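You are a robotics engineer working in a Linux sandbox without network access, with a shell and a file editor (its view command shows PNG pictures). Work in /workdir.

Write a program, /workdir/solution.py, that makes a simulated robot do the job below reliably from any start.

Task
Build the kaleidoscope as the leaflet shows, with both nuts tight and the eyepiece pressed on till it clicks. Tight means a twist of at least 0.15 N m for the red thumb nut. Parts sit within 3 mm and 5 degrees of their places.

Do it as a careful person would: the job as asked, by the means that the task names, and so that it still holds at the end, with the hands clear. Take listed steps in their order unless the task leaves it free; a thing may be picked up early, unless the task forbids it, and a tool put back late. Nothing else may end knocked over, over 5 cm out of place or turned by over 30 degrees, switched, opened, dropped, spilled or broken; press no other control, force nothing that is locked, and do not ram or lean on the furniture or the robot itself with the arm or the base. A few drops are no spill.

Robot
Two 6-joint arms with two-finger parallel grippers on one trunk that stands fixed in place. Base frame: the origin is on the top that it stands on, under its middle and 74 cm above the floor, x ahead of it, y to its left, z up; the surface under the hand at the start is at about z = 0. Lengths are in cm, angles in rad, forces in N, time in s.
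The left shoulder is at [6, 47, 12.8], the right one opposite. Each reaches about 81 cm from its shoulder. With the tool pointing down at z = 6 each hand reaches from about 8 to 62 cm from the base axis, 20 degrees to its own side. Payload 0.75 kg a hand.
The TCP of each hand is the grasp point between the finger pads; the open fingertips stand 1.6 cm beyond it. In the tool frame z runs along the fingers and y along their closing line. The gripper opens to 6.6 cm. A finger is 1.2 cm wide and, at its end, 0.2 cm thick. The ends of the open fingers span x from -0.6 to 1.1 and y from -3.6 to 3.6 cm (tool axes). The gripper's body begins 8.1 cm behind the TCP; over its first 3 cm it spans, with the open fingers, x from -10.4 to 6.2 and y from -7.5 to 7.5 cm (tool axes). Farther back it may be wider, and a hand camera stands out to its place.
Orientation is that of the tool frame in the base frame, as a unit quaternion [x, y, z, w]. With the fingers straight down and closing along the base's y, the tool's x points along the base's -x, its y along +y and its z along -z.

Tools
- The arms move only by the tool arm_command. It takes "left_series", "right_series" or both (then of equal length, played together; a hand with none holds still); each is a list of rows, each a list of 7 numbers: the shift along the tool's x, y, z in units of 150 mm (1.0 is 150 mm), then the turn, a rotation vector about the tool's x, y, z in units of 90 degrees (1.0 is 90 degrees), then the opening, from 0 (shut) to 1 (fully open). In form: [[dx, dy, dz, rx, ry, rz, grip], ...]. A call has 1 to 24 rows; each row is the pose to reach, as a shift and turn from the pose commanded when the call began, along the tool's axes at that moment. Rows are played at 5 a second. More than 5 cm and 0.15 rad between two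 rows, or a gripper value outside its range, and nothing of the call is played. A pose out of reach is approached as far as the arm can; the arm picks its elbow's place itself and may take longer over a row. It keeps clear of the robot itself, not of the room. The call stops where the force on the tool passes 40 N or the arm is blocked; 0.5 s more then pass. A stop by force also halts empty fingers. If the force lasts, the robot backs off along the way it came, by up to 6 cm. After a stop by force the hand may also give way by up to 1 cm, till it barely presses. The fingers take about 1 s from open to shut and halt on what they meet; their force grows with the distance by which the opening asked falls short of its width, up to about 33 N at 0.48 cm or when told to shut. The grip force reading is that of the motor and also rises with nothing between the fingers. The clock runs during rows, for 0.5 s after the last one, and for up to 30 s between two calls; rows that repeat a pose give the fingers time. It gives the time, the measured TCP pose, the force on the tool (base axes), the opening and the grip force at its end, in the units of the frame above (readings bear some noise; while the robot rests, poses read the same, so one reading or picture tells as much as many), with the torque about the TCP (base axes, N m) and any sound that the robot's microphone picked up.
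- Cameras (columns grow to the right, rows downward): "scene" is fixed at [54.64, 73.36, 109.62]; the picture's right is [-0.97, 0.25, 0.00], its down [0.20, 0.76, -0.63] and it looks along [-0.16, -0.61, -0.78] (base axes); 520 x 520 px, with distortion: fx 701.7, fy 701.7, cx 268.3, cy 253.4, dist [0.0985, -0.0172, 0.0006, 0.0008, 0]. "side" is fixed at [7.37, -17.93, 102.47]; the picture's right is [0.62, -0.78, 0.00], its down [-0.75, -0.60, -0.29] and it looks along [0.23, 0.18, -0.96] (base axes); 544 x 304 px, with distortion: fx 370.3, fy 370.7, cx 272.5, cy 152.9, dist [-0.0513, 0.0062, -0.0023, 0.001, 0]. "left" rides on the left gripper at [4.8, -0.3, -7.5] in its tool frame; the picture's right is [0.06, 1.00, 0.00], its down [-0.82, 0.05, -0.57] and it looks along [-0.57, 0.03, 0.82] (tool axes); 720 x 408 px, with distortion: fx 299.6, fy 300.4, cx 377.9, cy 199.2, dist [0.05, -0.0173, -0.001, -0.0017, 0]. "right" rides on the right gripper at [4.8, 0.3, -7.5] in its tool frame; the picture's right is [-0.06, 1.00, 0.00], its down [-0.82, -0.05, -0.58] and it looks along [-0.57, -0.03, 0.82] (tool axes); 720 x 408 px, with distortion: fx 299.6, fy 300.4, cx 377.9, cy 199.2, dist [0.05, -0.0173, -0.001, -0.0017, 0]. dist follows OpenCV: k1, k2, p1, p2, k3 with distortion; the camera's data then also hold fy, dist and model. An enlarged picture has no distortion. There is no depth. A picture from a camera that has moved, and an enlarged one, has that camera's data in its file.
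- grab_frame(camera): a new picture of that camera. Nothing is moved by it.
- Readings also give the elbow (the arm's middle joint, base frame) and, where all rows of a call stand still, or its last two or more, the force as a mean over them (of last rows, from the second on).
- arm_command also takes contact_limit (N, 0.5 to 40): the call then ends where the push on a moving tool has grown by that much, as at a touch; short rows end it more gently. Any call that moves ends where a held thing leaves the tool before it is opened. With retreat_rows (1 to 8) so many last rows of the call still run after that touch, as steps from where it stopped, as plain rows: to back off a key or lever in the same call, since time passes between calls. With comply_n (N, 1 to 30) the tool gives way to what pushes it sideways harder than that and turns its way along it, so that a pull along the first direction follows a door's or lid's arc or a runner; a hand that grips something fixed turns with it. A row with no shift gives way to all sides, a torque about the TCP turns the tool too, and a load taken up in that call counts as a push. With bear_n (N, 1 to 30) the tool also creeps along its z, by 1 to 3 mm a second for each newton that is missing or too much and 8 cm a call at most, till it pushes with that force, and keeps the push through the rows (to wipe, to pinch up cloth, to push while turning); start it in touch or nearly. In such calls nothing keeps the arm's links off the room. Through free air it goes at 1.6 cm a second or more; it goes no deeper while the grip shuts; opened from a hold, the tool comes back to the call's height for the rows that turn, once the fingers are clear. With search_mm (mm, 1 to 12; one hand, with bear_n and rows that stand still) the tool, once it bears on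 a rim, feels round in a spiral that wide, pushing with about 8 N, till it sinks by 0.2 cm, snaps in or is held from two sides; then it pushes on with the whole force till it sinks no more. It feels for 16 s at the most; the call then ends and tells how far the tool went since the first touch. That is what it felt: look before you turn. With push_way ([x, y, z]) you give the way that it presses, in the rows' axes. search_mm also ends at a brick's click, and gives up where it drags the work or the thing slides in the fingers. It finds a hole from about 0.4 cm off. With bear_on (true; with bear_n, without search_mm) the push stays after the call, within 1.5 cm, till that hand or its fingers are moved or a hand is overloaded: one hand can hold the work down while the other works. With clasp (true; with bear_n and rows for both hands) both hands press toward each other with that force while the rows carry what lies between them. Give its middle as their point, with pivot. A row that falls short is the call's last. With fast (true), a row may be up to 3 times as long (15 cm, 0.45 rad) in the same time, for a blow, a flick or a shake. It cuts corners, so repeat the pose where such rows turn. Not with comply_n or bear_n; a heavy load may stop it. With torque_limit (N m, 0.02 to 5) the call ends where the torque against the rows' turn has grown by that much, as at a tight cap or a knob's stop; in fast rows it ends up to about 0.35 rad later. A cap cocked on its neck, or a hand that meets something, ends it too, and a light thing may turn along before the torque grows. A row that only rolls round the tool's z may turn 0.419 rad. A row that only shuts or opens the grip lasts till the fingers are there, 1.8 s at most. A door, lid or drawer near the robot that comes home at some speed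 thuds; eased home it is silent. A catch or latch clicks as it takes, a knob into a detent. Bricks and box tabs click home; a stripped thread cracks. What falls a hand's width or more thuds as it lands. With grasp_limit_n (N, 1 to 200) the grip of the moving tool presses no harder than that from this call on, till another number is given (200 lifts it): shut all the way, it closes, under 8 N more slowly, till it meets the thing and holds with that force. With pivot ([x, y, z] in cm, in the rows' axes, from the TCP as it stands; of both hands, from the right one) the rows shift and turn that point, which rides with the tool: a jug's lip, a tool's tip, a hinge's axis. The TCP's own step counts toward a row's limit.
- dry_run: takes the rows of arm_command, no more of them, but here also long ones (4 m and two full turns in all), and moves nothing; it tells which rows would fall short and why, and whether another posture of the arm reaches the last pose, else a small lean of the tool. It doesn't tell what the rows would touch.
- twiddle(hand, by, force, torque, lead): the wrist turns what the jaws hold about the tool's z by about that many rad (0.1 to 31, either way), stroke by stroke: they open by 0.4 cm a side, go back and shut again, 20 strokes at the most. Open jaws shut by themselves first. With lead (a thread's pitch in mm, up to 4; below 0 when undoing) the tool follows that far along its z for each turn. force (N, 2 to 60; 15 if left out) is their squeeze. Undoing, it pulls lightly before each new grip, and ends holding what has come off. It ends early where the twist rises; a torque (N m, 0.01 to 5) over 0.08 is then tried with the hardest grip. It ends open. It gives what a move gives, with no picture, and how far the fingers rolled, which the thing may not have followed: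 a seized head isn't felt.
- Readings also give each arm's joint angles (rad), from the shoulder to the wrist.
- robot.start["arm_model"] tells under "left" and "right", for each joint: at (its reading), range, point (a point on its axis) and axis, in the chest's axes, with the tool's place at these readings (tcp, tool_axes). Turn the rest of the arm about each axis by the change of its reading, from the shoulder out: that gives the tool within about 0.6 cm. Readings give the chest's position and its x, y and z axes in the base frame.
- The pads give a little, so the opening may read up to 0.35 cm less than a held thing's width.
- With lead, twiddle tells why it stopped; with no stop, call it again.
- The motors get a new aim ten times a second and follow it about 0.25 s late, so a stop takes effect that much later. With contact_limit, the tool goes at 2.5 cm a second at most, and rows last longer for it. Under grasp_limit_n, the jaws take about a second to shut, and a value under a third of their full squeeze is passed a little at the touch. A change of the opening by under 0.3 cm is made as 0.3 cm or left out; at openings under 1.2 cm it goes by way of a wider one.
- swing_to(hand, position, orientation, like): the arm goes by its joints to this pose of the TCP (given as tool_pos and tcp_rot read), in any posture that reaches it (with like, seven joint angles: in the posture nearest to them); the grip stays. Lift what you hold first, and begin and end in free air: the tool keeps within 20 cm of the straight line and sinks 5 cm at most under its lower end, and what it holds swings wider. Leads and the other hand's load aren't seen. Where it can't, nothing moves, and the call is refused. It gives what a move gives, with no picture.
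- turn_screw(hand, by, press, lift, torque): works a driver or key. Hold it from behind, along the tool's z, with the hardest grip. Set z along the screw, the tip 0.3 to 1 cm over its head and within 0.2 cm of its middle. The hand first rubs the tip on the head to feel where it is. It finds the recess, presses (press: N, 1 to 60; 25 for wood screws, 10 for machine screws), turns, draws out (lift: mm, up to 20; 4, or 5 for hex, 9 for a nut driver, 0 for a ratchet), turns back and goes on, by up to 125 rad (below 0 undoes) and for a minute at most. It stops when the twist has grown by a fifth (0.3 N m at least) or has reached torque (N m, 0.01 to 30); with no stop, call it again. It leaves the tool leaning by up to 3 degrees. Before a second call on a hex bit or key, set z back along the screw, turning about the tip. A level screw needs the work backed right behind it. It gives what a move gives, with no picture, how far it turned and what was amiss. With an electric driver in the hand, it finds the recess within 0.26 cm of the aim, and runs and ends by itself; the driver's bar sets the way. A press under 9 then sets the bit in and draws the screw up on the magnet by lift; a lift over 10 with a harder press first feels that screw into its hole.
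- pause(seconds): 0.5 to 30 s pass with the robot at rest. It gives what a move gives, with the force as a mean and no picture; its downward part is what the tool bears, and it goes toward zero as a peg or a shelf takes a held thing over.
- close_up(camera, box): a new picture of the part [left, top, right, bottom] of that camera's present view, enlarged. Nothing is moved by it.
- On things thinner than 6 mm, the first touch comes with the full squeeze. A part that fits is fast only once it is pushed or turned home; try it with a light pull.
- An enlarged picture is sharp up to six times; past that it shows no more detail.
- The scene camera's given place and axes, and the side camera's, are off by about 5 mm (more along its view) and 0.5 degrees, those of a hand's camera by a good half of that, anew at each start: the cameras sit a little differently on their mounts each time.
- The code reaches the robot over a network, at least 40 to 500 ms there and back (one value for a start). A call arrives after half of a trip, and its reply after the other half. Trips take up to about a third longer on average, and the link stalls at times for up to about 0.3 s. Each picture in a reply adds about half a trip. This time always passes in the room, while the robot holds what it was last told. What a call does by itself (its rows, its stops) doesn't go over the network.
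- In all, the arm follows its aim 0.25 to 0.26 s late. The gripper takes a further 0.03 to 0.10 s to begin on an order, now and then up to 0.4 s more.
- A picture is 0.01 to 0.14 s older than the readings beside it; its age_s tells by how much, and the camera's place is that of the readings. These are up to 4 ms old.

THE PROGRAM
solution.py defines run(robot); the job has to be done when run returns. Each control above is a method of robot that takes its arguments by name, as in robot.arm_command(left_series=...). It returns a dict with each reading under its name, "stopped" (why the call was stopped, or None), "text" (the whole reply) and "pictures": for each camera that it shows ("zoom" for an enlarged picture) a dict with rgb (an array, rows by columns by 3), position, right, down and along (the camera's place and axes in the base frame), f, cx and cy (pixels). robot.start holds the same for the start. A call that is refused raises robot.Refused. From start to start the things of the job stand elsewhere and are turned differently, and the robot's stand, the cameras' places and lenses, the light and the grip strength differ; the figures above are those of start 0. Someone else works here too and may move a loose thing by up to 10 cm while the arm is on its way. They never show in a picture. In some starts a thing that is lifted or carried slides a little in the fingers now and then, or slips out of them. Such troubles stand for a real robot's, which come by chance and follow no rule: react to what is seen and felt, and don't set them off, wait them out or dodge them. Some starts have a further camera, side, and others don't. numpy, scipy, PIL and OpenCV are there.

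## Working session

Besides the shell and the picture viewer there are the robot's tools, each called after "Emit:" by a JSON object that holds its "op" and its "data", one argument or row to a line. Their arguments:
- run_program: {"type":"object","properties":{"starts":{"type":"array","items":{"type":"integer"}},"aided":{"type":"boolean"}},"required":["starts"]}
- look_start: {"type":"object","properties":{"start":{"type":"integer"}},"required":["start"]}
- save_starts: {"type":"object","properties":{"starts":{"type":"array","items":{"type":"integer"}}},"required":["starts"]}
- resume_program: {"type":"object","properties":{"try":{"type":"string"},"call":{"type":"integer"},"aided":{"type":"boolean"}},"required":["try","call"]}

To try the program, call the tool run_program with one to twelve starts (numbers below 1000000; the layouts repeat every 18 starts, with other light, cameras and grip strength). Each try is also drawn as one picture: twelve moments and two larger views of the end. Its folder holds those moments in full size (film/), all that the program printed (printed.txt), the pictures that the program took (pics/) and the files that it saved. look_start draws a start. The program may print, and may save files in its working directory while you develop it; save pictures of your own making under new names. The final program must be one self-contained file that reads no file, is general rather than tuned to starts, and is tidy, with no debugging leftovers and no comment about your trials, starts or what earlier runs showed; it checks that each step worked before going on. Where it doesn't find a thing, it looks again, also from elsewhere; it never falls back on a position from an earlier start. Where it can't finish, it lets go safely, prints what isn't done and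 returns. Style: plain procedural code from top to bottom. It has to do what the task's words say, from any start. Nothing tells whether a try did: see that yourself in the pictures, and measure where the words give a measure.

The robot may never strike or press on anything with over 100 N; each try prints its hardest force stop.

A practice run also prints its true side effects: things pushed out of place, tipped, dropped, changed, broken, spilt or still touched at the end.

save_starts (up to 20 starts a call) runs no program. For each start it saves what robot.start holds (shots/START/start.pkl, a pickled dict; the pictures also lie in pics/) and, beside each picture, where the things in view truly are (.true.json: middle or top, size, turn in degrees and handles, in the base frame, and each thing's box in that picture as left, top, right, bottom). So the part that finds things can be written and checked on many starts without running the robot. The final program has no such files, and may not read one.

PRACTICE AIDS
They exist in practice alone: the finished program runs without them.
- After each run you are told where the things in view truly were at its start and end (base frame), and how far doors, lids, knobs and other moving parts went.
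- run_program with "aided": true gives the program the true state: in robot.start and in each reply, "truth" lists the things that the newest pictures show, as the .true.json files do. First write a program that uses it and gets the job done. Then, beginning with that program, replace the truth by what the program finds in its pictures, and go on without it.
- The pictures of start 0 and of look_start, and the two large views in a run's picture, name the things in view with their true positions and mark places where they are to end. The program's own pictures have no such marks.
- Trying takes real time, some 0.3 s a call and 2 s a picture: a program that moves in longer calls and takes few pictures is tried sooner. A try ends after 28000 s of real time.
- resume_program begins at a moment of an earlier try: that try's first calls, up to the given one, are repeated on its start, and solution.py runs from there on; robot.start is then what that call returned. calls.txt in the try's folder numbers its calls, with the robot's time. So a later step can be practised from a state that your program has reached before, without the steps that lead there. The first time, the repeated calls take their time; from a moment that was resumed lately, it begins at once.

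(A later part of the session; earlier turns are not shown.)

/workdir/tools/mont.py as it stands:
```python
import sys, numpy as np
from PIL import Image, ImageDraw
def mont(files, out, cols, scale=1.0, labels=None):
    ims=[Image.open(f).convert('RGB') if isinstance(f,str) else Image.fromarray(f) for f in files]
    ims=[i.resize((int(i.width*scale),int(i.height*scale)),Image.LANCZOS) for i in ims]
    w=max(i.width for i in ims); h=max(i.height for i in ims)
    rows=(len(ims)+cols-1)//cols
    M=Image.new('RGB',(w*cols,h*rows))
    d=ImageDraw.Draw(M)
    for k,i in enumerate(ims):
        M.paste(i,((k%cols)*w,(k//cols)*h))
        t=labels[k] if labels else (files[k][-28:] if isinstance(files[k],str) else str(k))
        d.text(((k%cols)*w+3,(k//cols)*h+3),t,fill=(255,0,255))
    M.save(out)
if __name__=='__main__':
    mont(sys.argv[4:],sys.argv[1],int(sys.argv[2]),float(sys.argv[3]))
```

View /workdir/view/m1.png

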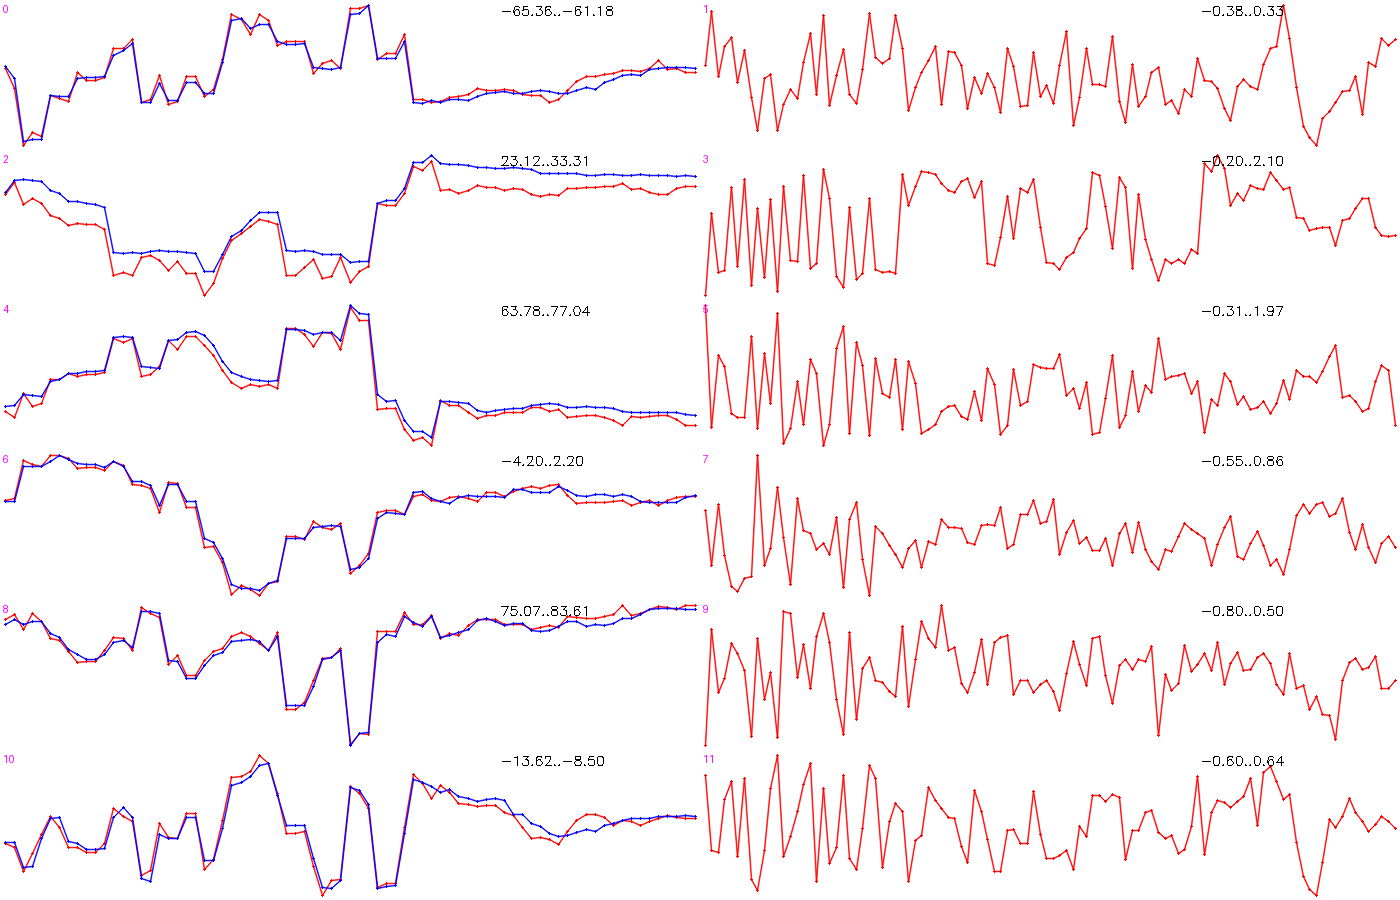

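```bash
cd /workdir; ls; ls src tools exp runs; wc -l src/*
```

```text
exp
pics
py
runs
shots
solution.py
src
start0
tools
view
exp:
e2.py
e3.py
e4.py
lib0.py

runs:
002_start5
003_start5
004_start5
005_start5
006_start11
006_start13

src:
00_head.py
10_geometry.py
20_solids.py
25_shapes.py
30_vision.py
40_arm.py

tools:
dev.py
geocal.py
mont.py
   17 src/00_head.py
   85 src/10_geometry.py
  123 src/20_solids.py
   26 src/25_shapes.py
  178 src/30_vision.py
   47 src/40_arm.py
  476 total
```

```bash
cd /workdir; cat src/00_head.py src/10_geometry.py src/20_solids.py src/25_shapes.py
```

```text
"""Builds the kaleidoscope in the order of its leaflet.

Every part has a small solid model whose edges are fitted to the pictures. The hand that works and
the hand that watches are fitted together with the parts, so each move is a measured difference.
Lengths are in cm, angles in rad, poses are 4 x 4 matrices in the base frame.
"""
from types import SimpleNamespace

import cv2
import numpy as np
from scipy.spatial import ConvexHull
from scipy.spatial.transform import Rotation

HANDS = ("left", "right")
UP = np.array([0.0, 0.0, 1.0])
DEG = np.pi / 180


# ---------------------------------------------------------------- geometry

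def unit(v):
    v = np.asarray(v, float)
    return v / np.maximum(np.linalg.norm(v, axis=-1, keepdims=True), 1e-12)


def size(v):
    return float(np.linalg.norm(v))


def turn(rotvec):
    return cv2.Rodrigues(np.asarray(rotvec, float))[0]


def turn_of(R):
    return Rotation.from_matrix(R).as_rotvec()


def turn_between(a, b):
    """The least turn that takes direction a to direction b."""
    axis = np.cross(unit(a), unit(b))
    angle = np.arctan2(size(axis), unit(a) @ unit(b))
    if size(axis) < 1e-9:
        axis = np.cross(a, [0.6, 0.8, 0.0])
    return turn(unit(axis) * angle)


def frame(R=None, p=(0, 0, 0)):
    T = np.eye(4)
    if R is not None:
        T[:3, :3] = R
    T[:3, 3] = p
    return T


def inv(T):
    return frame(T[:3, :3].T, -T[:3, :3].T @ T[:3, 3])


def apply(T, points):
    return np.asarray(points, float) @ T[:3, :3].T + T[:3, 3]


def shifted(T, shift):
    return frame(T[:3, :3], T[:3, 3] + shift)


def small_pose(v):
    return frame(turn(v[:3]), v[3:])


def pose_error(T):
    return np.concatenate([turn_of(T[:3, :3]), T[:3, 3]])


def cross_matrix(v):
    return np.array([[0, -v[2], v[1]], [v[2], 0, -v[0]], [-v[1], v[0], 0]])


def adjoint(T):
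    A = np.zeros((6, 6))
    A[:3, :3] = A[3:, 3:] = T[:3, :3]
    A[3:, :3] = cross_matrix(T[:3, 3]) @ T[:3, :3]
    return A


def lean_of(T):
    return float(np.arccos(np.clip(T[2, 2], -1, 1)))


def heading_of(v):
    return float(np.arctan2(v[1], v[0]))


def tool_turn(heading, tilt=0.0):
    """Fingers down, the hand camera looking along the heading, the fingers leaning that way by tilt."""
    return turn(UP * heading) @ turn([0, -tilt, 0]) @ np.diag([-1.0, 1.0, -1.0])


def blend(A, B, share):
    R = turn(turn_of(B[:3, :3] @ A[:3, :3].T) * share) @ A[:3, :3]
    return frame(R, A[:3, 3] + (B[:3, 3] - A[:3, 3]) * share)


# ---------------------------------------------------------------- solid models

def new_shape():
    """edges: rows of point, tangent, both face normals, spacing, stuff; solids: convex sets of planes."""
    return SimpleNamespace(edges=np.zeros((0, 14)), cones=[], solids=[], cloud=np.zeros((0, 3)))


def add_edges(shape, points, tangent, normal_a, normal_b, spacing, stuff):
    rows = np.zeros((len(points), 14))
    rows[:, 0:3], rows[:, 3:6], rows[:, 6:9], rows[:, 9:12] = points, tangent, normal_a, normal_b
    rows[:, 12], rows[:, 13] = spacing, stuff
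    shape.edges = np.vstack([shape.edges, rows])


def add_line(shape, a, b, normal_a, normal_b, stuff):
    a, b = np.asarray(a, float), np.asarray(b, float)
    count = int(min(size(b - a) / 0.07, 110)) + 2
    shares = (np.arange(count)[:, None] + 0.5) / count
    add_edges(shape, a + (b - a) * shares, unit(b - a), unit(normal_a), unit(normal_b), size(b - a) / count, stuff)


def add_circle(shape, radius, z, normal_a, normal_b, stuff, at=(0, 0)):
    """The face normals are given as (outward, upward)."""
    count = int(min(radius * 80, 200)) + 8
    angle = np.arange(count) * 2 * np.pi / count
    out = np.stack([np.cos(angle), np.sin(angle), 0 * angle], 1)
    a, b = unit(normal_a), unit(normal_b)
    add_edges(shape, out * radius + [*at, z], np.cross(UP, out), out * a[0] + UP * a[1], out * b[0] + UP * b[1],
              2 * np.pi * radius / count, stuff)


def add_solid(shape, corners):
    planes = np.unique(ConvexHull(corners).equations.round(5), axis=0)
    middle = (corners.min(0) + corners.max(0)) / 2
    shape.solids.append(SimpleNamespace(planes=planes, corners=corners, middle=middle,
                                        radius=np.linalg.norm(corners - middle, axis=1).max()))


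def box_corners(low, high):
    return np.array([[x, y, z] for x in (low[0], high[0]) for y in (low[1], high[1]) for z in (low[2], high[2])], float)


def ring_points(radius, z, count, at=(0, 0)):
    angle = np.arange(count) * 2 * np.pi / count
    return np.stack([at[0] + radius * np.cos(angle), at[1] + radius * np.sin(angle), z + 0 * angle], 1)


def add_box(shape, low, high, stuff, floor=True):
    bounds = np.array([low, high], float)
    axes = np.eye(3)
    for k in range(3):
        i, j = (k + 1) % 3, (k + 2) % 3
        for side_i in (0, 1):
            for side_j in (0, 1):
                ends = bounds.copy()
                ends[:, i], ends[:, j] = bounds[side_i, i], bounds[side_j, j]
                if stuff is not None and (floor or ends[:, 2].max() > low[2]):
                    add_line(shape, *ends, axes[i] * (2 * side_i - 1), axes[j] * (2 * side_j - 1), stuff)
    add_solid(shape, box_corners(low, high))
    grid = np.stack(np.meshgrid(*[np.linspace(a, b, int((b - a) / 0.7) + 2) for a, b in bounds.T]), -1).reshape(-1, 3)
    on_face = (np.abs(grid[:, None] - bounds) < 1e-9).any((1, 2))
    shape.cloud = np.vstack([shape.cloud, grid[on_face]])


def add_lathe(shape, profile, stuff, at=(0, 0), unseen=()):
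    """A solid of revolution; the profile (radius, z) runs from below, up the outside and in again."""
    profile = np.array(profile, float)
    steps = np.diff(profile, axis=0)
    normals = unit(np.stack([steps[:, 1], -steps[:, 0]], 1))
    for k in range(1, len(profile) - 1):
        convex = steps[k - 1, 0] * steps[k, 1] - steps[k - 1, 1] * steps[k, 0] > 1e-9
        if convex and stuff is not None and k not in unseen:
            add_circle(shape, *profile[k], normals[k - 1], normals[k], stuff, at)
    for (r0, z0), (r1, z1) in zip(profile, profile[1:]):
        if z1 > z0:
            add_solid(shape, np.vstack([ring_points(r0, z0, 16, at), ring_points(r1, z1, 16, at)]))
            if stuff is not None and z1 - z0 > 0.15:
                shape.cones.append((*at, r0, z0, r1, z1, stuff))
        for share in np.linspace(0, 1, int(np.hypot(r1 - r0, z1 - z0) / 0.6) + 1, endpoint=False):
            radius = r0 + (r1 - r0) * share
            shape.cloud = np.vstack([shape.cloud, ring_points(radius, z0 + (z1 - z0) * share, int(radius * 12) + 3, at)])


def cone_outlines(shape, eye):
    """Edge rows for the outlines that the round faces have from this eye (in the shape's own frame)."""
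    outlines = new_shape()
    for x, y, r0, z0, r1, z1, stuff in shape.cones:
        outward, upward = unit([z1 - z0, r0 - r1])
        across = np.hypot(eye[0] - x, eye[1] - y)
        cosine = (r0 - upward / outward * (eye[2] - z0)) / max(across, 1e-6)
        if abs(cosine) < 0.97:
            for sign in (-1, 1):
                angle = np.arctan2(eye[1] - y, eye[0] - x) + sign * np.arccos(cosine)
                out = np.array([np.cos(angle), np.sin(angle), 0])
                a, b = out * r0 + [x, y, z0], out * r1 + [x, y, z1]
                normal, to_eye = out * outward + UP * upward, unit(eye - a)
                add_line(outlines, a, b, normal + 0.3 * to_eye, normal - 0.3 * to_eye, stuff)
    return outlines.edges


def hidden(points, eye, bodies):
    """Which points lie behind one of the (shape, pose) bodies."""
    rays = eye - points
    starts = points + unit(rays) * 0.25
    result = np.zeros(len(points), bool)
    for shape, T in bodies:
        back = inv(T)
        start, end = apply(back, starts), apply(back, eye)
        way = end - start
        length = np.maximum((way * way).sum(1), 1e-9)
        for solid in shape.solids:
            share = np.clip(((solid.middle - start) * way).sum(1) / length, 0, 1)
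            near = ~result & (((start + way * share[:, None] - solid.middle) ** 2).sum(1) < solid.radius ** 2)
            if near.any():
                at_start = start[near] @ solid.planes[:, :3].T + solid.planes[:, 3] + 0.015
                at_end = solid.planes[:, :3] @ end + solid.planes[:, 3] + 0.015
                crossing = at_start / np.where(np.abs(at_start - at_end) < 1e-9, 1e-9, at_start - at_end)
                enter = np.where(at_start > 0, np.where(at_end > 0, 2.0, crossing), 0.0).max(1)
                leave = np.where((at_start <= 0) & (at_end > 0), crossing, 1.0).min(1)
                result[near] = enter < leave
    return result

DARK, WALNUT, BRASS, RED, BLUE, ORANGE, PALE, ANY = range(8)
PIXEL_SHIFT = 0.5


def hand_shape(gap):
    """The gripper in its tool frame, with the finger edges that its own camera sees."""
    shape = new_shape()
    for side in (-1, 1):
        def corner(back, near, outer):
            return [0.91 + 0.195 * back if near else -0.11 - 0.355 * back,
                    side * (gap / 2 + (0.11 + 0.44 * back if outer else 0.097 * back)), TIP - back]
        inner, outer, near, far = [0, -side, -0.1], [0, side, 0.44], [1, 0, 0.2], [-1, 0, 0.36]
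        add_line(shape, corner(0, 1, 0), corner(0, 0, 0), inner, UP, DARK)
        add_line(shape, corner(0, 1, 1), corner(3.3, 1, 1), near, outer, DARK)
        add_line(shape, corner(0, 0, 0), corner(4.5, 0, 0), far, inner, DARK)
        add_line(shape, corner(0, 1, 0), corner(3, 1, 0), near, inner, DARK)
        wedge = [corner(back, n, o) for back in (0, 5) for n in (0, 1) for o in (0, 1)]
        add_solid(shape, np.array(wedge + [corner(7, 0, 0), [-2.6, side * (gap / 2 + 2.35), TIP - 7]]))
        root = [[x, side * (gap / 2 + y), z] for x, z in ((2.0, -3.7), (2.55, -4.9), (2.5, -5.6), (2.25, -8.2), (-2.2, -8.2), (-2.9, -5.6))
                for y in (0.097 * (TIP - z), 2.35)]
        add_solid(shape, np.array(root))
    add_solid(shape, box_corners([-2.3, -7.5, -10.8], [2.3, 7.5, -8.0]))
    add_solid(shape, box_corners([-3.2, -3.6, -22], [3.2, 3.6, -10.8]))
    add_solid(shape, np.array([[x, y, z] for y in (-2.4, 2.4) for x, z in ((-9.4, -10), (-10.7, -12.5), (-7.5, -14.5), (-3, -14), (-3, -12))]))
    return shape
TIP = 1.55
```

```bash
cd /workdir; cat src/30_vision.py src/40_arm.py tools/dev.py tools/geocal.py exp/lib0.py
```

```text
# ---------------------------------------------------------------- fitting models to pictures

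def make_view(picture, holder, mount):
    """An undistorted picture whose camera sits at mount in the frame of the body named holder."""
    rgb, f, cx, cy = picture["rgb"], picture["f"], picture["cx"], picture["cy"]
    height, width = rgb.shape[:2]
    if "dist" in picture:
        given = np.array([[f, 0, cx], [0, picture.get("fy", f), cy], [0, 0, 1]])
        plain = np.array([[f, 0, cx], [0, f, cy], [0, 0, 1]])
        maps = cv2.initUndistortRectifyMap(given, np.asarray(picture["dist"], float), None, plain, (width, height), cv2.CV_32FC1)
        rgb = cv2.remap(rgb, *maps, cv2.INTER_CUBIC, borderMode=cv2.BORDER_REPLICATE)
    image = cv2.GaussianBlur(rgb.astype(np.float32), (0, 0), 0.7)
    return SimpleNamespace(image=image, f=f, centre=np.array([cx, cy]) - PIXEL_SHIFT, width=width, height=height,
                           holder=holder, mount=mount)


def project(view, in_camera):
    return in_camera[..., :2] / np.maximum(in_camera[..., 2:], 0.1) * view.f + view.centre


def edge_samples(view, name, poses, shapes, pitch):
    """The edge points of a body that this view shows, about pitch pixels apart."""
    camera = poses[view.holder] @ view.mount
    to_camera = inv(camera) @ poses[name]
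    eye = inv(to_camera)[:3, 3]
    rows = np.vstack([shapes[name].edges, cone_outlines(shapes[name], eye)])
    points = apply(to_camera, rows[:, :3])
    pixels = project(view, points)
    along = (project(view, points + rows[:, 3:6] @ to_camera[:3, :3].T * 0.01) - pixels) / 0.01
    stretch = np.linalg.norm(along, axis=1)
    to_eye = unit(eye - rows[:, :3])
    facing_a, facing_b = (rows[:, 6:9] * to_eye).sum(1), (rows[:, 9:12] * to_eye).sum(1)
    keep = (points[:, 2] > 1) & (np.maximum(facing_a, facing_b) > 0)
    keep &= (pixels > 4).all(1) & (pixels < [view.width - 5, view.height - 5]).all(1)
    keep &= np.arange(len(rows)) * 0.6180339887 % 1 < stretch * rows[:, 12] / pitch
    if keep.any():
        bodies = [(shapes[other], poses[other]) for other in poses if other in shapes]
        keep[keep] = ~hidden(apply(poses[name], rows[keep, :3]), camera[:3, 3], bodies)
    rows, points, pixels, along = rows[keep], points[keep], pixels[keep], unit(along[keep])
    normal = np.stack([along[:, 1], -along[:, 0]], 1)
    outward = project(view, points + (rows[:, 6:9] + rows[:, 9:12]) @ to_camera[:3, :3].T * 0.01) - pixels
    normal *= np.where((outward * normal).sum(1) < 0, -1, 1)[:, None]
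    return SimpleNamespace(view=view, name=name, points=rows[:, :3], pixels=pixels, normal=normal, scale=view.f / points[:, 2],
                           outline=np.minimum(facing_a, facing_b)[keep] < 0, stuff=rows[:, 13].astype(int),
                           length=np.maximum(rows[:, 12], pitch / np.maximum(stretch[keep], 1)))


def find_edges(samples, slack):
    """Notes the strongest picture edges across each sample: their offsets in pixels and their merits."""
    reach = int(np.clip(2.5 * slack * np.median(samples.scale), 5, 45))
    steps = np.arange(-reach - 3, reach + 4)
    along = samples.normal[:, ::-1] * [1, -1]
    grid = (samples.pixels[:, None, None] + steps[None, :, None, None] * samples.normal[:, None, None]
            + np.array([-3, -1.5, 0, 1.5, 3])[None, None, :, None] * along[:, None, None]).astype(np.float32)
    colours = cv2.remap(samples.view.image, grid.reshape(len(grid), -1, 2), None, cv2.INTER_LINEAR, borderMode=cv2.BORDER_REPLICATE)
    colours = colours.reshape(len(grid), len(steps), -1, 3).mean(2)
    slope = np.linalg.norm(colours[:, 3:-1] - colours[:, 1:-3], axis=2)
    before, here, after = slope[:, :-2], slope[:, 1:-1], slope[:, 2:]
    inside, outside = colours[:, :-6], colours[:, 6:]
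    contrast = here / ((inside + outside).mean(2) / 2 + 40)
    merit = np.where((here >= before) & (here > after), contrast ** 2 / (contrast ** 2 + 0.17 ** 2), 0)
    merit *= 0.3 + 0.7 * likeness(inside, samples.stuff[:, None])
    offset = steps[3:-3] + 0.5 * (before - after) / np.minimum(before - 2 * here + after, -1e-6)
    best = np.argsort(-merit, axis=1)[:, :6]
    samples.offsets, samples.merits = np.take_along_axis(offset, best, 1), np.take_along_axis(merit, best, 1)


def edge_residuals(samples, poses, slack):
    """How far each sample has to move, its weight, and its slopes by the body's and the holder's pose."""
    view = samples.view
    to_holder = inv(poses[view.holder]) @ poses[samples.name]
    in_holder = apply(to_holder, samples.points)
    points = apply(inv(view.mount), in_holder)
    gaps = samples.offsets - ((project(view, points) - samples.pixels) * samples.normal).sum(1)[:, None]
    spread = np.maximum(slack * samples.scale, 0.8)
    shares = samples.merits * np.exp(-0.5 * (gaps / spread[:, None]) ** 2)
    total = shares.sum(1) + 1e-12
    residual = (shares * gaps).sum(1) / total
    samples.support = total / (total + 0.08)
    noise = 0.6 ** 2 + (0.012 * samples.scale) ** 2 + (shares * (gaps - residual[:, None]) ** 2).sum(1) / total
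    weight = samples.support * np.minimum(samples.length / 0.5, 1) / noise
    depth = points[:, 2:]
    push = np.hstack([samples.normal, -(samples.normal * points[:, :2] / depth).sum(1, keepdims=True)]) * view.f / depth
    push = push @ view.mount[:3, :3].T
    by_holder = -np.hstack([np.cross(in_holder, push), push])
    push = push @ to_holder[:3, :3]
    return residual, weight, np.hstack([np.cross(samples.points, push), push]), by_holder


def tie(name, anchor, relative, turn_by, shift_by):
    """Expects a body at this pose in the frame of anchor (None: the base), within these spreads in its own axes."""
    spreads = np.concatenate([np.broadcast_to(turn_by, 3), np.broadcast_to(shift_by, 3)])
    return SimpleNamespace(name=name, anchor=anchor, relative=relative, weight=np.diag(spreads ** -2.0))


def adjust(poses, shapes, sightings, ties, slack=0.25):
    """Moves the tied bodies till their edges meet those of the (view, name) sightings."""
    poses = dict(poses)
    names = list(dict.fromkeys(t.name for t in ties))
    slots = {name: slice(6 * k, 6 * k + 6) for k, name in enumerate(names)}
    count = 6 * len(names)
    while True:
        groups = [edge_samples(view, name, poses, shapes, 7) for view, name in sightings]
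        groups = [g for g in groups if len(g.points)]
        for group in groups:
            find_edges(group, slack)
        for narrowing in (1, 1, 0.8, 0.65, 0.5):
            normal, right = np.eye(count) * 1e-6, np.zeros(count)
            for group in groups:
                residual, weight, by_body, by_holder = edge_residuals(group, poses, slack * narrowing)
                slopes = np.zeros((len(residual), count))
                for name, slope in ((group.name, by_body), (group.view.holder, by_holder)):
                    if name in slots:
                        slopes[:, slots[name]] += slope
                weight = weight * min(1, (0.1 / slack) ** 2)
                normal += slopes.T @ (slopes * weight[:, None])
                right += slopes.T @ (residual * weight)
            for t in ties:
                anchor = np.eye(4) if t.anchor is None else poses[t.anchor]
                slopes = np.zeros((6, count))
                slopes[:, slots[t.name]] = np.eye(6)
                if t.anchor in slots:
                    slopes[:, slots[t.anchor]] = -adjoint(inv(poses[t.name]) @ anchor)
                normal += slopes.T @ t.weight @ slopes
                right -= slopes.T @ t.weight @ pose_error(inv(anchor @ t.relative) @ poses[t.name])
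            step = np.linalg.solve(normal, right)
            for name in names:
                poses[name] = poses[name] @ small_pose(step[slots[name]])
        if slack < 0.04:
            return SimpleNamespace(poses=poses, groups=groups, slots=slots, covariance=np.linalg.inv(normal))
        slack /= 2.2


def match(fit, name):
    """The share of a body's visible edge that the pictures confirm, and the length of that edge."""
    groups = [g for g in fit.groups if g.name == name]
    if not groups:
        return 0.0, 0.0
    length = np.concatenate([g.length * np.where(g.outline, 1, 0.4) for g in groups])
    support = np.concatenate([g.support for g in groups])
    return float(length @ support / length.sum()), float(length.sum())


def best_shift(view, name, poses, shapes, radius):
    """Slides a body's edges over the picture, up to radius (cm); gives the best shift in space and its score."""
    camera = poses[view.holder] @ view.mount
    samples = edge_samples(view, name, poses, shapes, 5)
    if len(samples.points) < 8:
        return np.zeros(3), 0.0
    scale = np.median(samples.scale)
    extent = size(np.ptp(samples.pixels, axis=0))
    step = int(np.clip(max(extent / 90, radius * scale / 45), 1, 6) + 0.5)
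    reach = int(radius * scale / step) + 1
    image = cv2.resize(view.image, None, fx=1 / step, fy=1 / step, interpolation=cv2.INTER_AREA)
    image = cv2.copyMakeBorder(image, *[reach + 3] * 4, cv2.BORDER_REPLICATE)
    pixels = np.round((samples.pixels + 0.5) / step - 0.5).astype(int) + reach + 3
    low, high = pixels.min(0) - reach - 2, pixels.max(0) + reach + 3
    image, pixels = image[low[1]:high[1], low[0]:high[0]], pixels - low
    level = cv2.blur(image.mean(2), (3, 3)) + 40
    slope_x, slope_y = cv2.Sobel(image, -1, 1, 0) / 4, cv2.Sobel(image, -1, 0, 1) / 4
    xx, xy, yy = [(a * b).sum(2) / level ** 2 for a, b in ((slope_x, slope_x), (slope_x, slope_y), (slope_y, slope_y))]
    directions = np.round(np.arctan2(samples.normal[:, 1], samples.normal[:, 0]) * 8 / np.pi).astype(int) % 16
    score, weights, maps = np.zeros((2 * reach + 1,) * 2), np.where(samples.outline, 1, 0.4), {}
    alike = {stuff: 0.3 + 0.7 * likeness(image, stuff) for stuff in set(samples.stuff)}
    for (x, y), direction, stuff, weight in zip(pixels, directions, samples.stuff, weights):
        if (direction, stuff) not in maps:
            c, s = np.cos(direction * np.pi / 8), np.sin(direction * np.pi / 8)
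            across = c * c * xx + 2 * c * s * xy + s * s * yy
            merit = across / (across + 3 * (xx + yy - across) + 0.2 ** 2)
            merit = merit * np.roll(alike[stuff], (round(2 * s), round(2 * c)), (0, 1))
            maps[direction, stuff] = cv2.GaussianBlur(cv2.dilate(merit.astype(np.float32), np.ones((3, 3))), (0, 0), 0.8)
        score += weight * maps[direction, stuff][y - reach:y + reach + 1, x - reach:x + reach + 1]
    rows, columns = np.mgrid[-reach:reach + 1, -reach:reach + 1]
    score *= (1 - 0.12 * (rows ** 2 + columns ** 2) / reach ** 2) / weights.sum()
    best = score.argmax()
    return camera[:3, :2] @ np.array([columns.flat[best], rows.flat[best]]) * step / scale, float(score.flat[best])


# ---------------------------------------------------------------- the arms

def turn_z(a):
    c, s = np.cos(a), np.sin(a)
    return np.array([[c, -s, 0], [s, c, 0], [0, 0, 1]])


def turn_y(a):
    c, s = np.cos(a), np.sin(a)
    return np.array([[c, 0, s], [0, 1, 0], [-s, 0, c]])


def joints_for(arm, T):
    """Waist, shoulder, elbow, forearm roll, wrist pitch and wrist roll for a tool pose, elbow up."""
    to_wrist = T[:3, 3] - T[:3, 2] * arm.lengths[2] - arm.shoulder
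    upper, fore = arm.lengths[:2]
    bend = np.arccos(np.clip((to_wrist @ to_wrist - upper ** 2 - fore ** 2) / (2 * upper * fore), -1, 1))
    waist = heading_of(to_wrist)
    pitch = np.arctan2(size(to_wrist[:2]), to_wrist[2]) - np.arctan2(fore * np.sin(bend), upper + fore * np.cos(bend))
    W = (turn_z(waist) @ turn_y(pitch + bend)).T @ T[:3, :3]
    return np.array([waist, pitch, bend, np.arctan2(W[1, 2], W[0, 2]), np.arccos(np.clip(W[2, 2], -1, 1)), np.arctan2(W[2, 1], -W[2, 0])])


def links_at(arm, q):
    """The elbow, the wrist, the six joint axes and the tool pose."""
    waist = turn_z(q[0])
    fore = waist @ turn_y(q[1] + q[2])
    rolled = fore @ turn_z(q[3])
    R = rolled @ turn_y(q[4]) @ turn_z(q[5])
    elbow = arm.shoulder + (waist @ turn_y(q[1]))[:, 2] * arm.lengths[0]
    wrist = elbow + fore[:, 2] * arm.lengths[1]
    axes = np.array([UP, waist[:, 1], waist[:, 1], fore[:, 2], rolled[:, 1], R[:, 2]])
    return elbow, wrist, axes, frame(R, wrist + R[:, 2] * arm.lengths[2])


def new_arm(start, hand):
    model = start["arm_model"][hand]
    chest = frame(np.array(start["chest axes"]).T, start["chest position"])
    points = apply(chest, np.array(model["point"])[[1, 3, 5]].tolist() + [model["tcp"]])
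    arm = SimpleNamespace(hand=hand, shoulder=points[0], lengths=np.linalg.norm(np.diff(points, axis=0), axis=1))
    q = joints_for(arm, frame(chest[:3, :3] @ np.array(model["tool_axes"]).T, points[3]))
    moving = [0, 1, 3, 4, 5, 6]
    signs = np.sign((links_at(arm, q)[2] * (np.array(model["axis"])[moving] @ chest[:3, :3].T)).sum(1))
    arm.limits = np.sort(q[:, None] + signs[:, None] * (np.array(model["range"]) - np.array(model["at"])[:, None])[moving], axis=1)
    return arm

import sys,pickle,glob,json,time
sys.path.insert(0,'/workdir/tools')
from mont import mont
def load(g,*names):
    for n in names:
        for f in sorted(glob.glob(f'/workdir/src/{n}*.py')): exec(compile(open(f).read(),f,'exec'),g)
    import numpy as np, cv2
    np.set_printoptions(precision=3,suppress=True,linewidth=170)
    def cam_of(p):
        R=np.stack([p['right'],p['down'],p['along']],1); u,_,vt=np.linalg.svd(R)
        return g['frame'](u@vt,p['position'])
    def draw(view,poses,shapes,names=None,fit=None,gamma=0.8,up=1):
        im=(255*(np.clip(view.image,0,255)/255)**gamma).astype(np.uint8)
        if up>1: im=cv2.resize(im,None,fx=up,fy=up,interpolation=cv2.INTER_CUBIC)
        for n in names or []:
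            s=g['edge_samples'](view,n,poses,shapes,5)
            for p in s.pixels: cv2.circle(im,tuple(int(x) for x in np.round(((p+.5)*up-.5)*16)),10,(0,255,255),-1,cv2.LINE_AA,4)
        if fit:
            for s in fit.groups:
                if s.view is view:
                    px=g['project'](view,g['apply'](g['inv'](fit.poses[view.holder]@view.mount)@fit.poses[s.name],s.points))
                    for p,w in zip(px,s.support): cv2.circle(im,tuple(int(x) for x in np.round(((p+.5)*up-.5)*16)),12,(0,255,0) if w>.5 else (255,0,255),-1,cv2.LINE_AA,4)
        return im
    g.update(cam_of=cam_of,draw=draw)
# joint fit of shape dimensions and poses. shots: list of dict(poses, sightings, ties, build(D)->shapes)
import numpy as np
from scipy.spatial import cKDTree
def geocal(g,D,free,shots,slacks=(0.1,0.05,0.03,0.02,0.015),sig=0.3,verbose=True):
    D=dict(D); D0=dict(D); G=g
    for slack in slacks:
        Hd=np.eye(len(free))/sig**2; bd=np.array([(D0[k]-D[k])/sig**2 for k in free]); back=[]; cache={}; sup=[];rs=[]
        for sh in shots:
            key=sh.get('key',id(sh))
            if key not in cache:
                base=sh['build'](D); pert=[]
                for k in free:
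                    for eps in (1e-4,-1e-4):
                        p=sh['build']({**D,k:D[k]+eps})
                        if all(len(p[n].edges)==len(base[n].edges) for n in base): break
                    pert.append((eps,p))
                cache[key]=(base,pert)
            base,pert=cache[key]; poses=sh['poses']
            names=list(dict.fromkeys(t.name for t in sh['ties'])); slots={n:slice(6*k,6*k+6) for k,n in enumerate(names)}; c=6*len(names); n=c+len(free)
            H=np.eye(n)*1e-6; b=np.zeros(n)
            for view,name in sh['sightings']:
                s=G['edge_samples'](view,name,poses,base,6)
                if len(s.points)==0: continue
                G['find_edges'](s,slack); r,w,Jb,Jh=G['edge_residuals'](s,poses,slack)
                sup+=list(s.support); rs+=list((r/s.scale)[s.support>.6])
                eye=(G['inv'](poses[name])@poses[view.holder]@view.mount)[:3,3]
                rows=np.vstack([base[name].edges,G['cone_outlines'](base[name],eye)])[:,:3]
                idx=cKDTree(rows).query(s.points)[1]
                J=np.zeros((len(r),n))
                for nm,j in((name,Jb),(view.holder,Jh)):
                    if nm in slots: J[:,slots[nm]]+=j
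                for k,(eps,p) in enumerate(pert):
                    rr=np.vstack([p[name].edges,G['cone_outlines'](p[name],eye)])[:,:3]
                    if len(rr)==len(rows): J[:,c+k]=(Jb[:,3:]*(rr[idx]-rows[idx])/eps).sum(1)
                H+=J.T@(J*w[:,None]); b+=J.T@(r*w)
            for t in sh['ties']:
                an=np.eye(4) if t.anchor is None else poses[t.anchor]
                J=np.zeros((6,n)); J[:,slots[t.name]]=np.eye(6)
                if t.anchor in slots: J[:,slots[t.anchor]]=-G['adjoint'](G['inv'](poses[t.name])@an)
                H+=J.T@t.weight@J; b-=J.T@t.weight@G['pose_error'](G['inv'](an@t.relative)@poses[t.name])
            Hi=np.linalg.inv(H[:c,:c]); Hd+=H[c:,c:]-H[c:,:c]@Hi@H[:c,c:]; bd+=b[c:]-H[c:,:c]@Hi@b[:c]
            back.append((Hi,H[:c,c:],b[:c],slots))
        d=np.linalg.solve(Hd,bd); sd=np.sqrt(np.diag(np.linalg.inv(Hd)))
        for k,x in zip(free,d): D[k]+=x
        for sh,(Hi,Hc,b,slots) in zip(shots,back):
            st=Hi@(b-Hc@d); sh['poses']={n:(T@G['small_pose'](st[slots[n]]) if n in slots else T) for n,T in sh['poses'].items()}
        if verbose: print('slack',slack,'support %.3f rms %.4f maxstep %.3f'%(np.mean(sup),np.sqrt(np.mean(np.square(rs))),np.abs(d).max()))
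    print(', '.join('%s=%.3f(%.3f)'%(k,D[k],s) for k,s in zip(free,sd)))
    return D
import numpy as np, time, pickle, json
from scipy.spatial.transform import Rotation as Rot
A=np.array
def unit(v): v=A(v,float); return v/np.linalg.norm(v)
def rotvec(v): return Rot.from_rotvec(v).as_matrix()
def Rz(a): return rotvec([0,0,a])
def tool_R(yaw,tilt=0.0):
    # yaw: heading that the camera looks toward; tilt: fingers lean toward that heading
    return Rz(yaw)@rotvec([0,-tilt,0])@np.diag([-1.,1,-1])
class S: pass
def upd(r):
    if 'left_tool_pos' in r: S.r=r
    return r
def pose(h): return A(S.r[h+'_tool_pos'],float),Rot.from_quat(S.r[h+'_tcp_rot']).as_matrix()
def swing(h,p,R): return upd(S.robot.swing_to(hand=h,position=[float(x) for x in p],orientation=[float(x) for x in Rot.from_matrix(R).as_quat()]))
def rel(h,dp,dr=(0,0,0),grip=None,step=3.0,hold=0,**kw):
    p,R=pose(h)
    if grip is None: grip=S.grip[h]
    S.grip[h]=grip
    d=R.T@A(dp,float); w=R.T@A(dr,float)
    n=int(max(1,np.ceil(np.linalg.norm(d)/step),np.ceil(np.linalg.norm(w)/0.12)))
    rows=[[float(x) for x in [*(d*k/n/15),*(w*k/n/(np.pi/2)),grip]] for k in range(1,n+1)]
    rows+= [rows[-1]]*hold
    return upd(S.robot.arm_command(**{h+'_series':rows},**kw))
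def goto(h,p,R,n=2,**kw):
    for i in range(n):
        p0,R0=pose(h)
        r=rel(h,A(p)-p0,Rot.from_matrix(R@R0.T).as_rotvec(),**kw)
    return r
def begin(robot):
    S.robot=robot; S.r=robot.start; S.grip={'left':1.0,'right':1.0}; S.log=[]
def grab(c,tag=''):
    r=S.robot.grab_frame(camera=c); p=r['pictures'][c]; keep(c,p,r,tag); return p
def keep(c,p,r,tag):
    S.log.append(dict(cam=c,tag=tag,pic=p,read={k:v for k,v in S.r.items() if k not in('pictures','text','truth','arm_model')},truth=r.get('truth')))
def zoom(c,box,tag=''):
    r=S.robot.close_up(camera=c,box=[int(round(x)) for x in box]); p=r['pictures']['zoom']; keep(c,p,r,tag); return p
def project(p,X):
    d=A(X,float)-p['position']; x=d@p['right']/(d@p['along']); y=d@p['down']/(d@p['along'])
    if 'dist' in p:
        k1,k2,p1,p2,k3=p['dist']; r2=x*x+y*y; s=1+k1*r2+k2*r2*r2
        x,y=x*s+2*p1*x*y+p2*(r2+2*x*x),y*s+p1*(r2+2*y*y)+2*p2*x*y
    return A([p['f']*x+p['cx'],p.get('fy',p['f'])*y+p['cy']])
def zoom_at(c,p,X,k,tag=''):
    H,W=p['rgb'].shape[:2]; u,v=project(p,X); w,h=W/k/2,H/k/2
    u=np.clip(u,w,W-w); v=np.clip(v,h,H-h)
    return zoom(c,[u-w,v-h,u+w,v+h],tag)
def look_pose(target,yaw,elev,dist):
    # camera on the ray at this elevation, dist from the target
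    R=tool_R(yaw,np.radians(55-elev))
    d=Rz(yaw)@A([np.cos(np.radians(elev)),0,-np.sin(np.radians(elev))])
    return A(target)-d*dist-R@A([4.8,0,-7.5]),R
def save(): pickle.dump(S.log,open('log.pkl','wb'))
def truth(name,r=None):
    return [t for t in (r or S.robot.start)['truth'] if t['name']==name]
```

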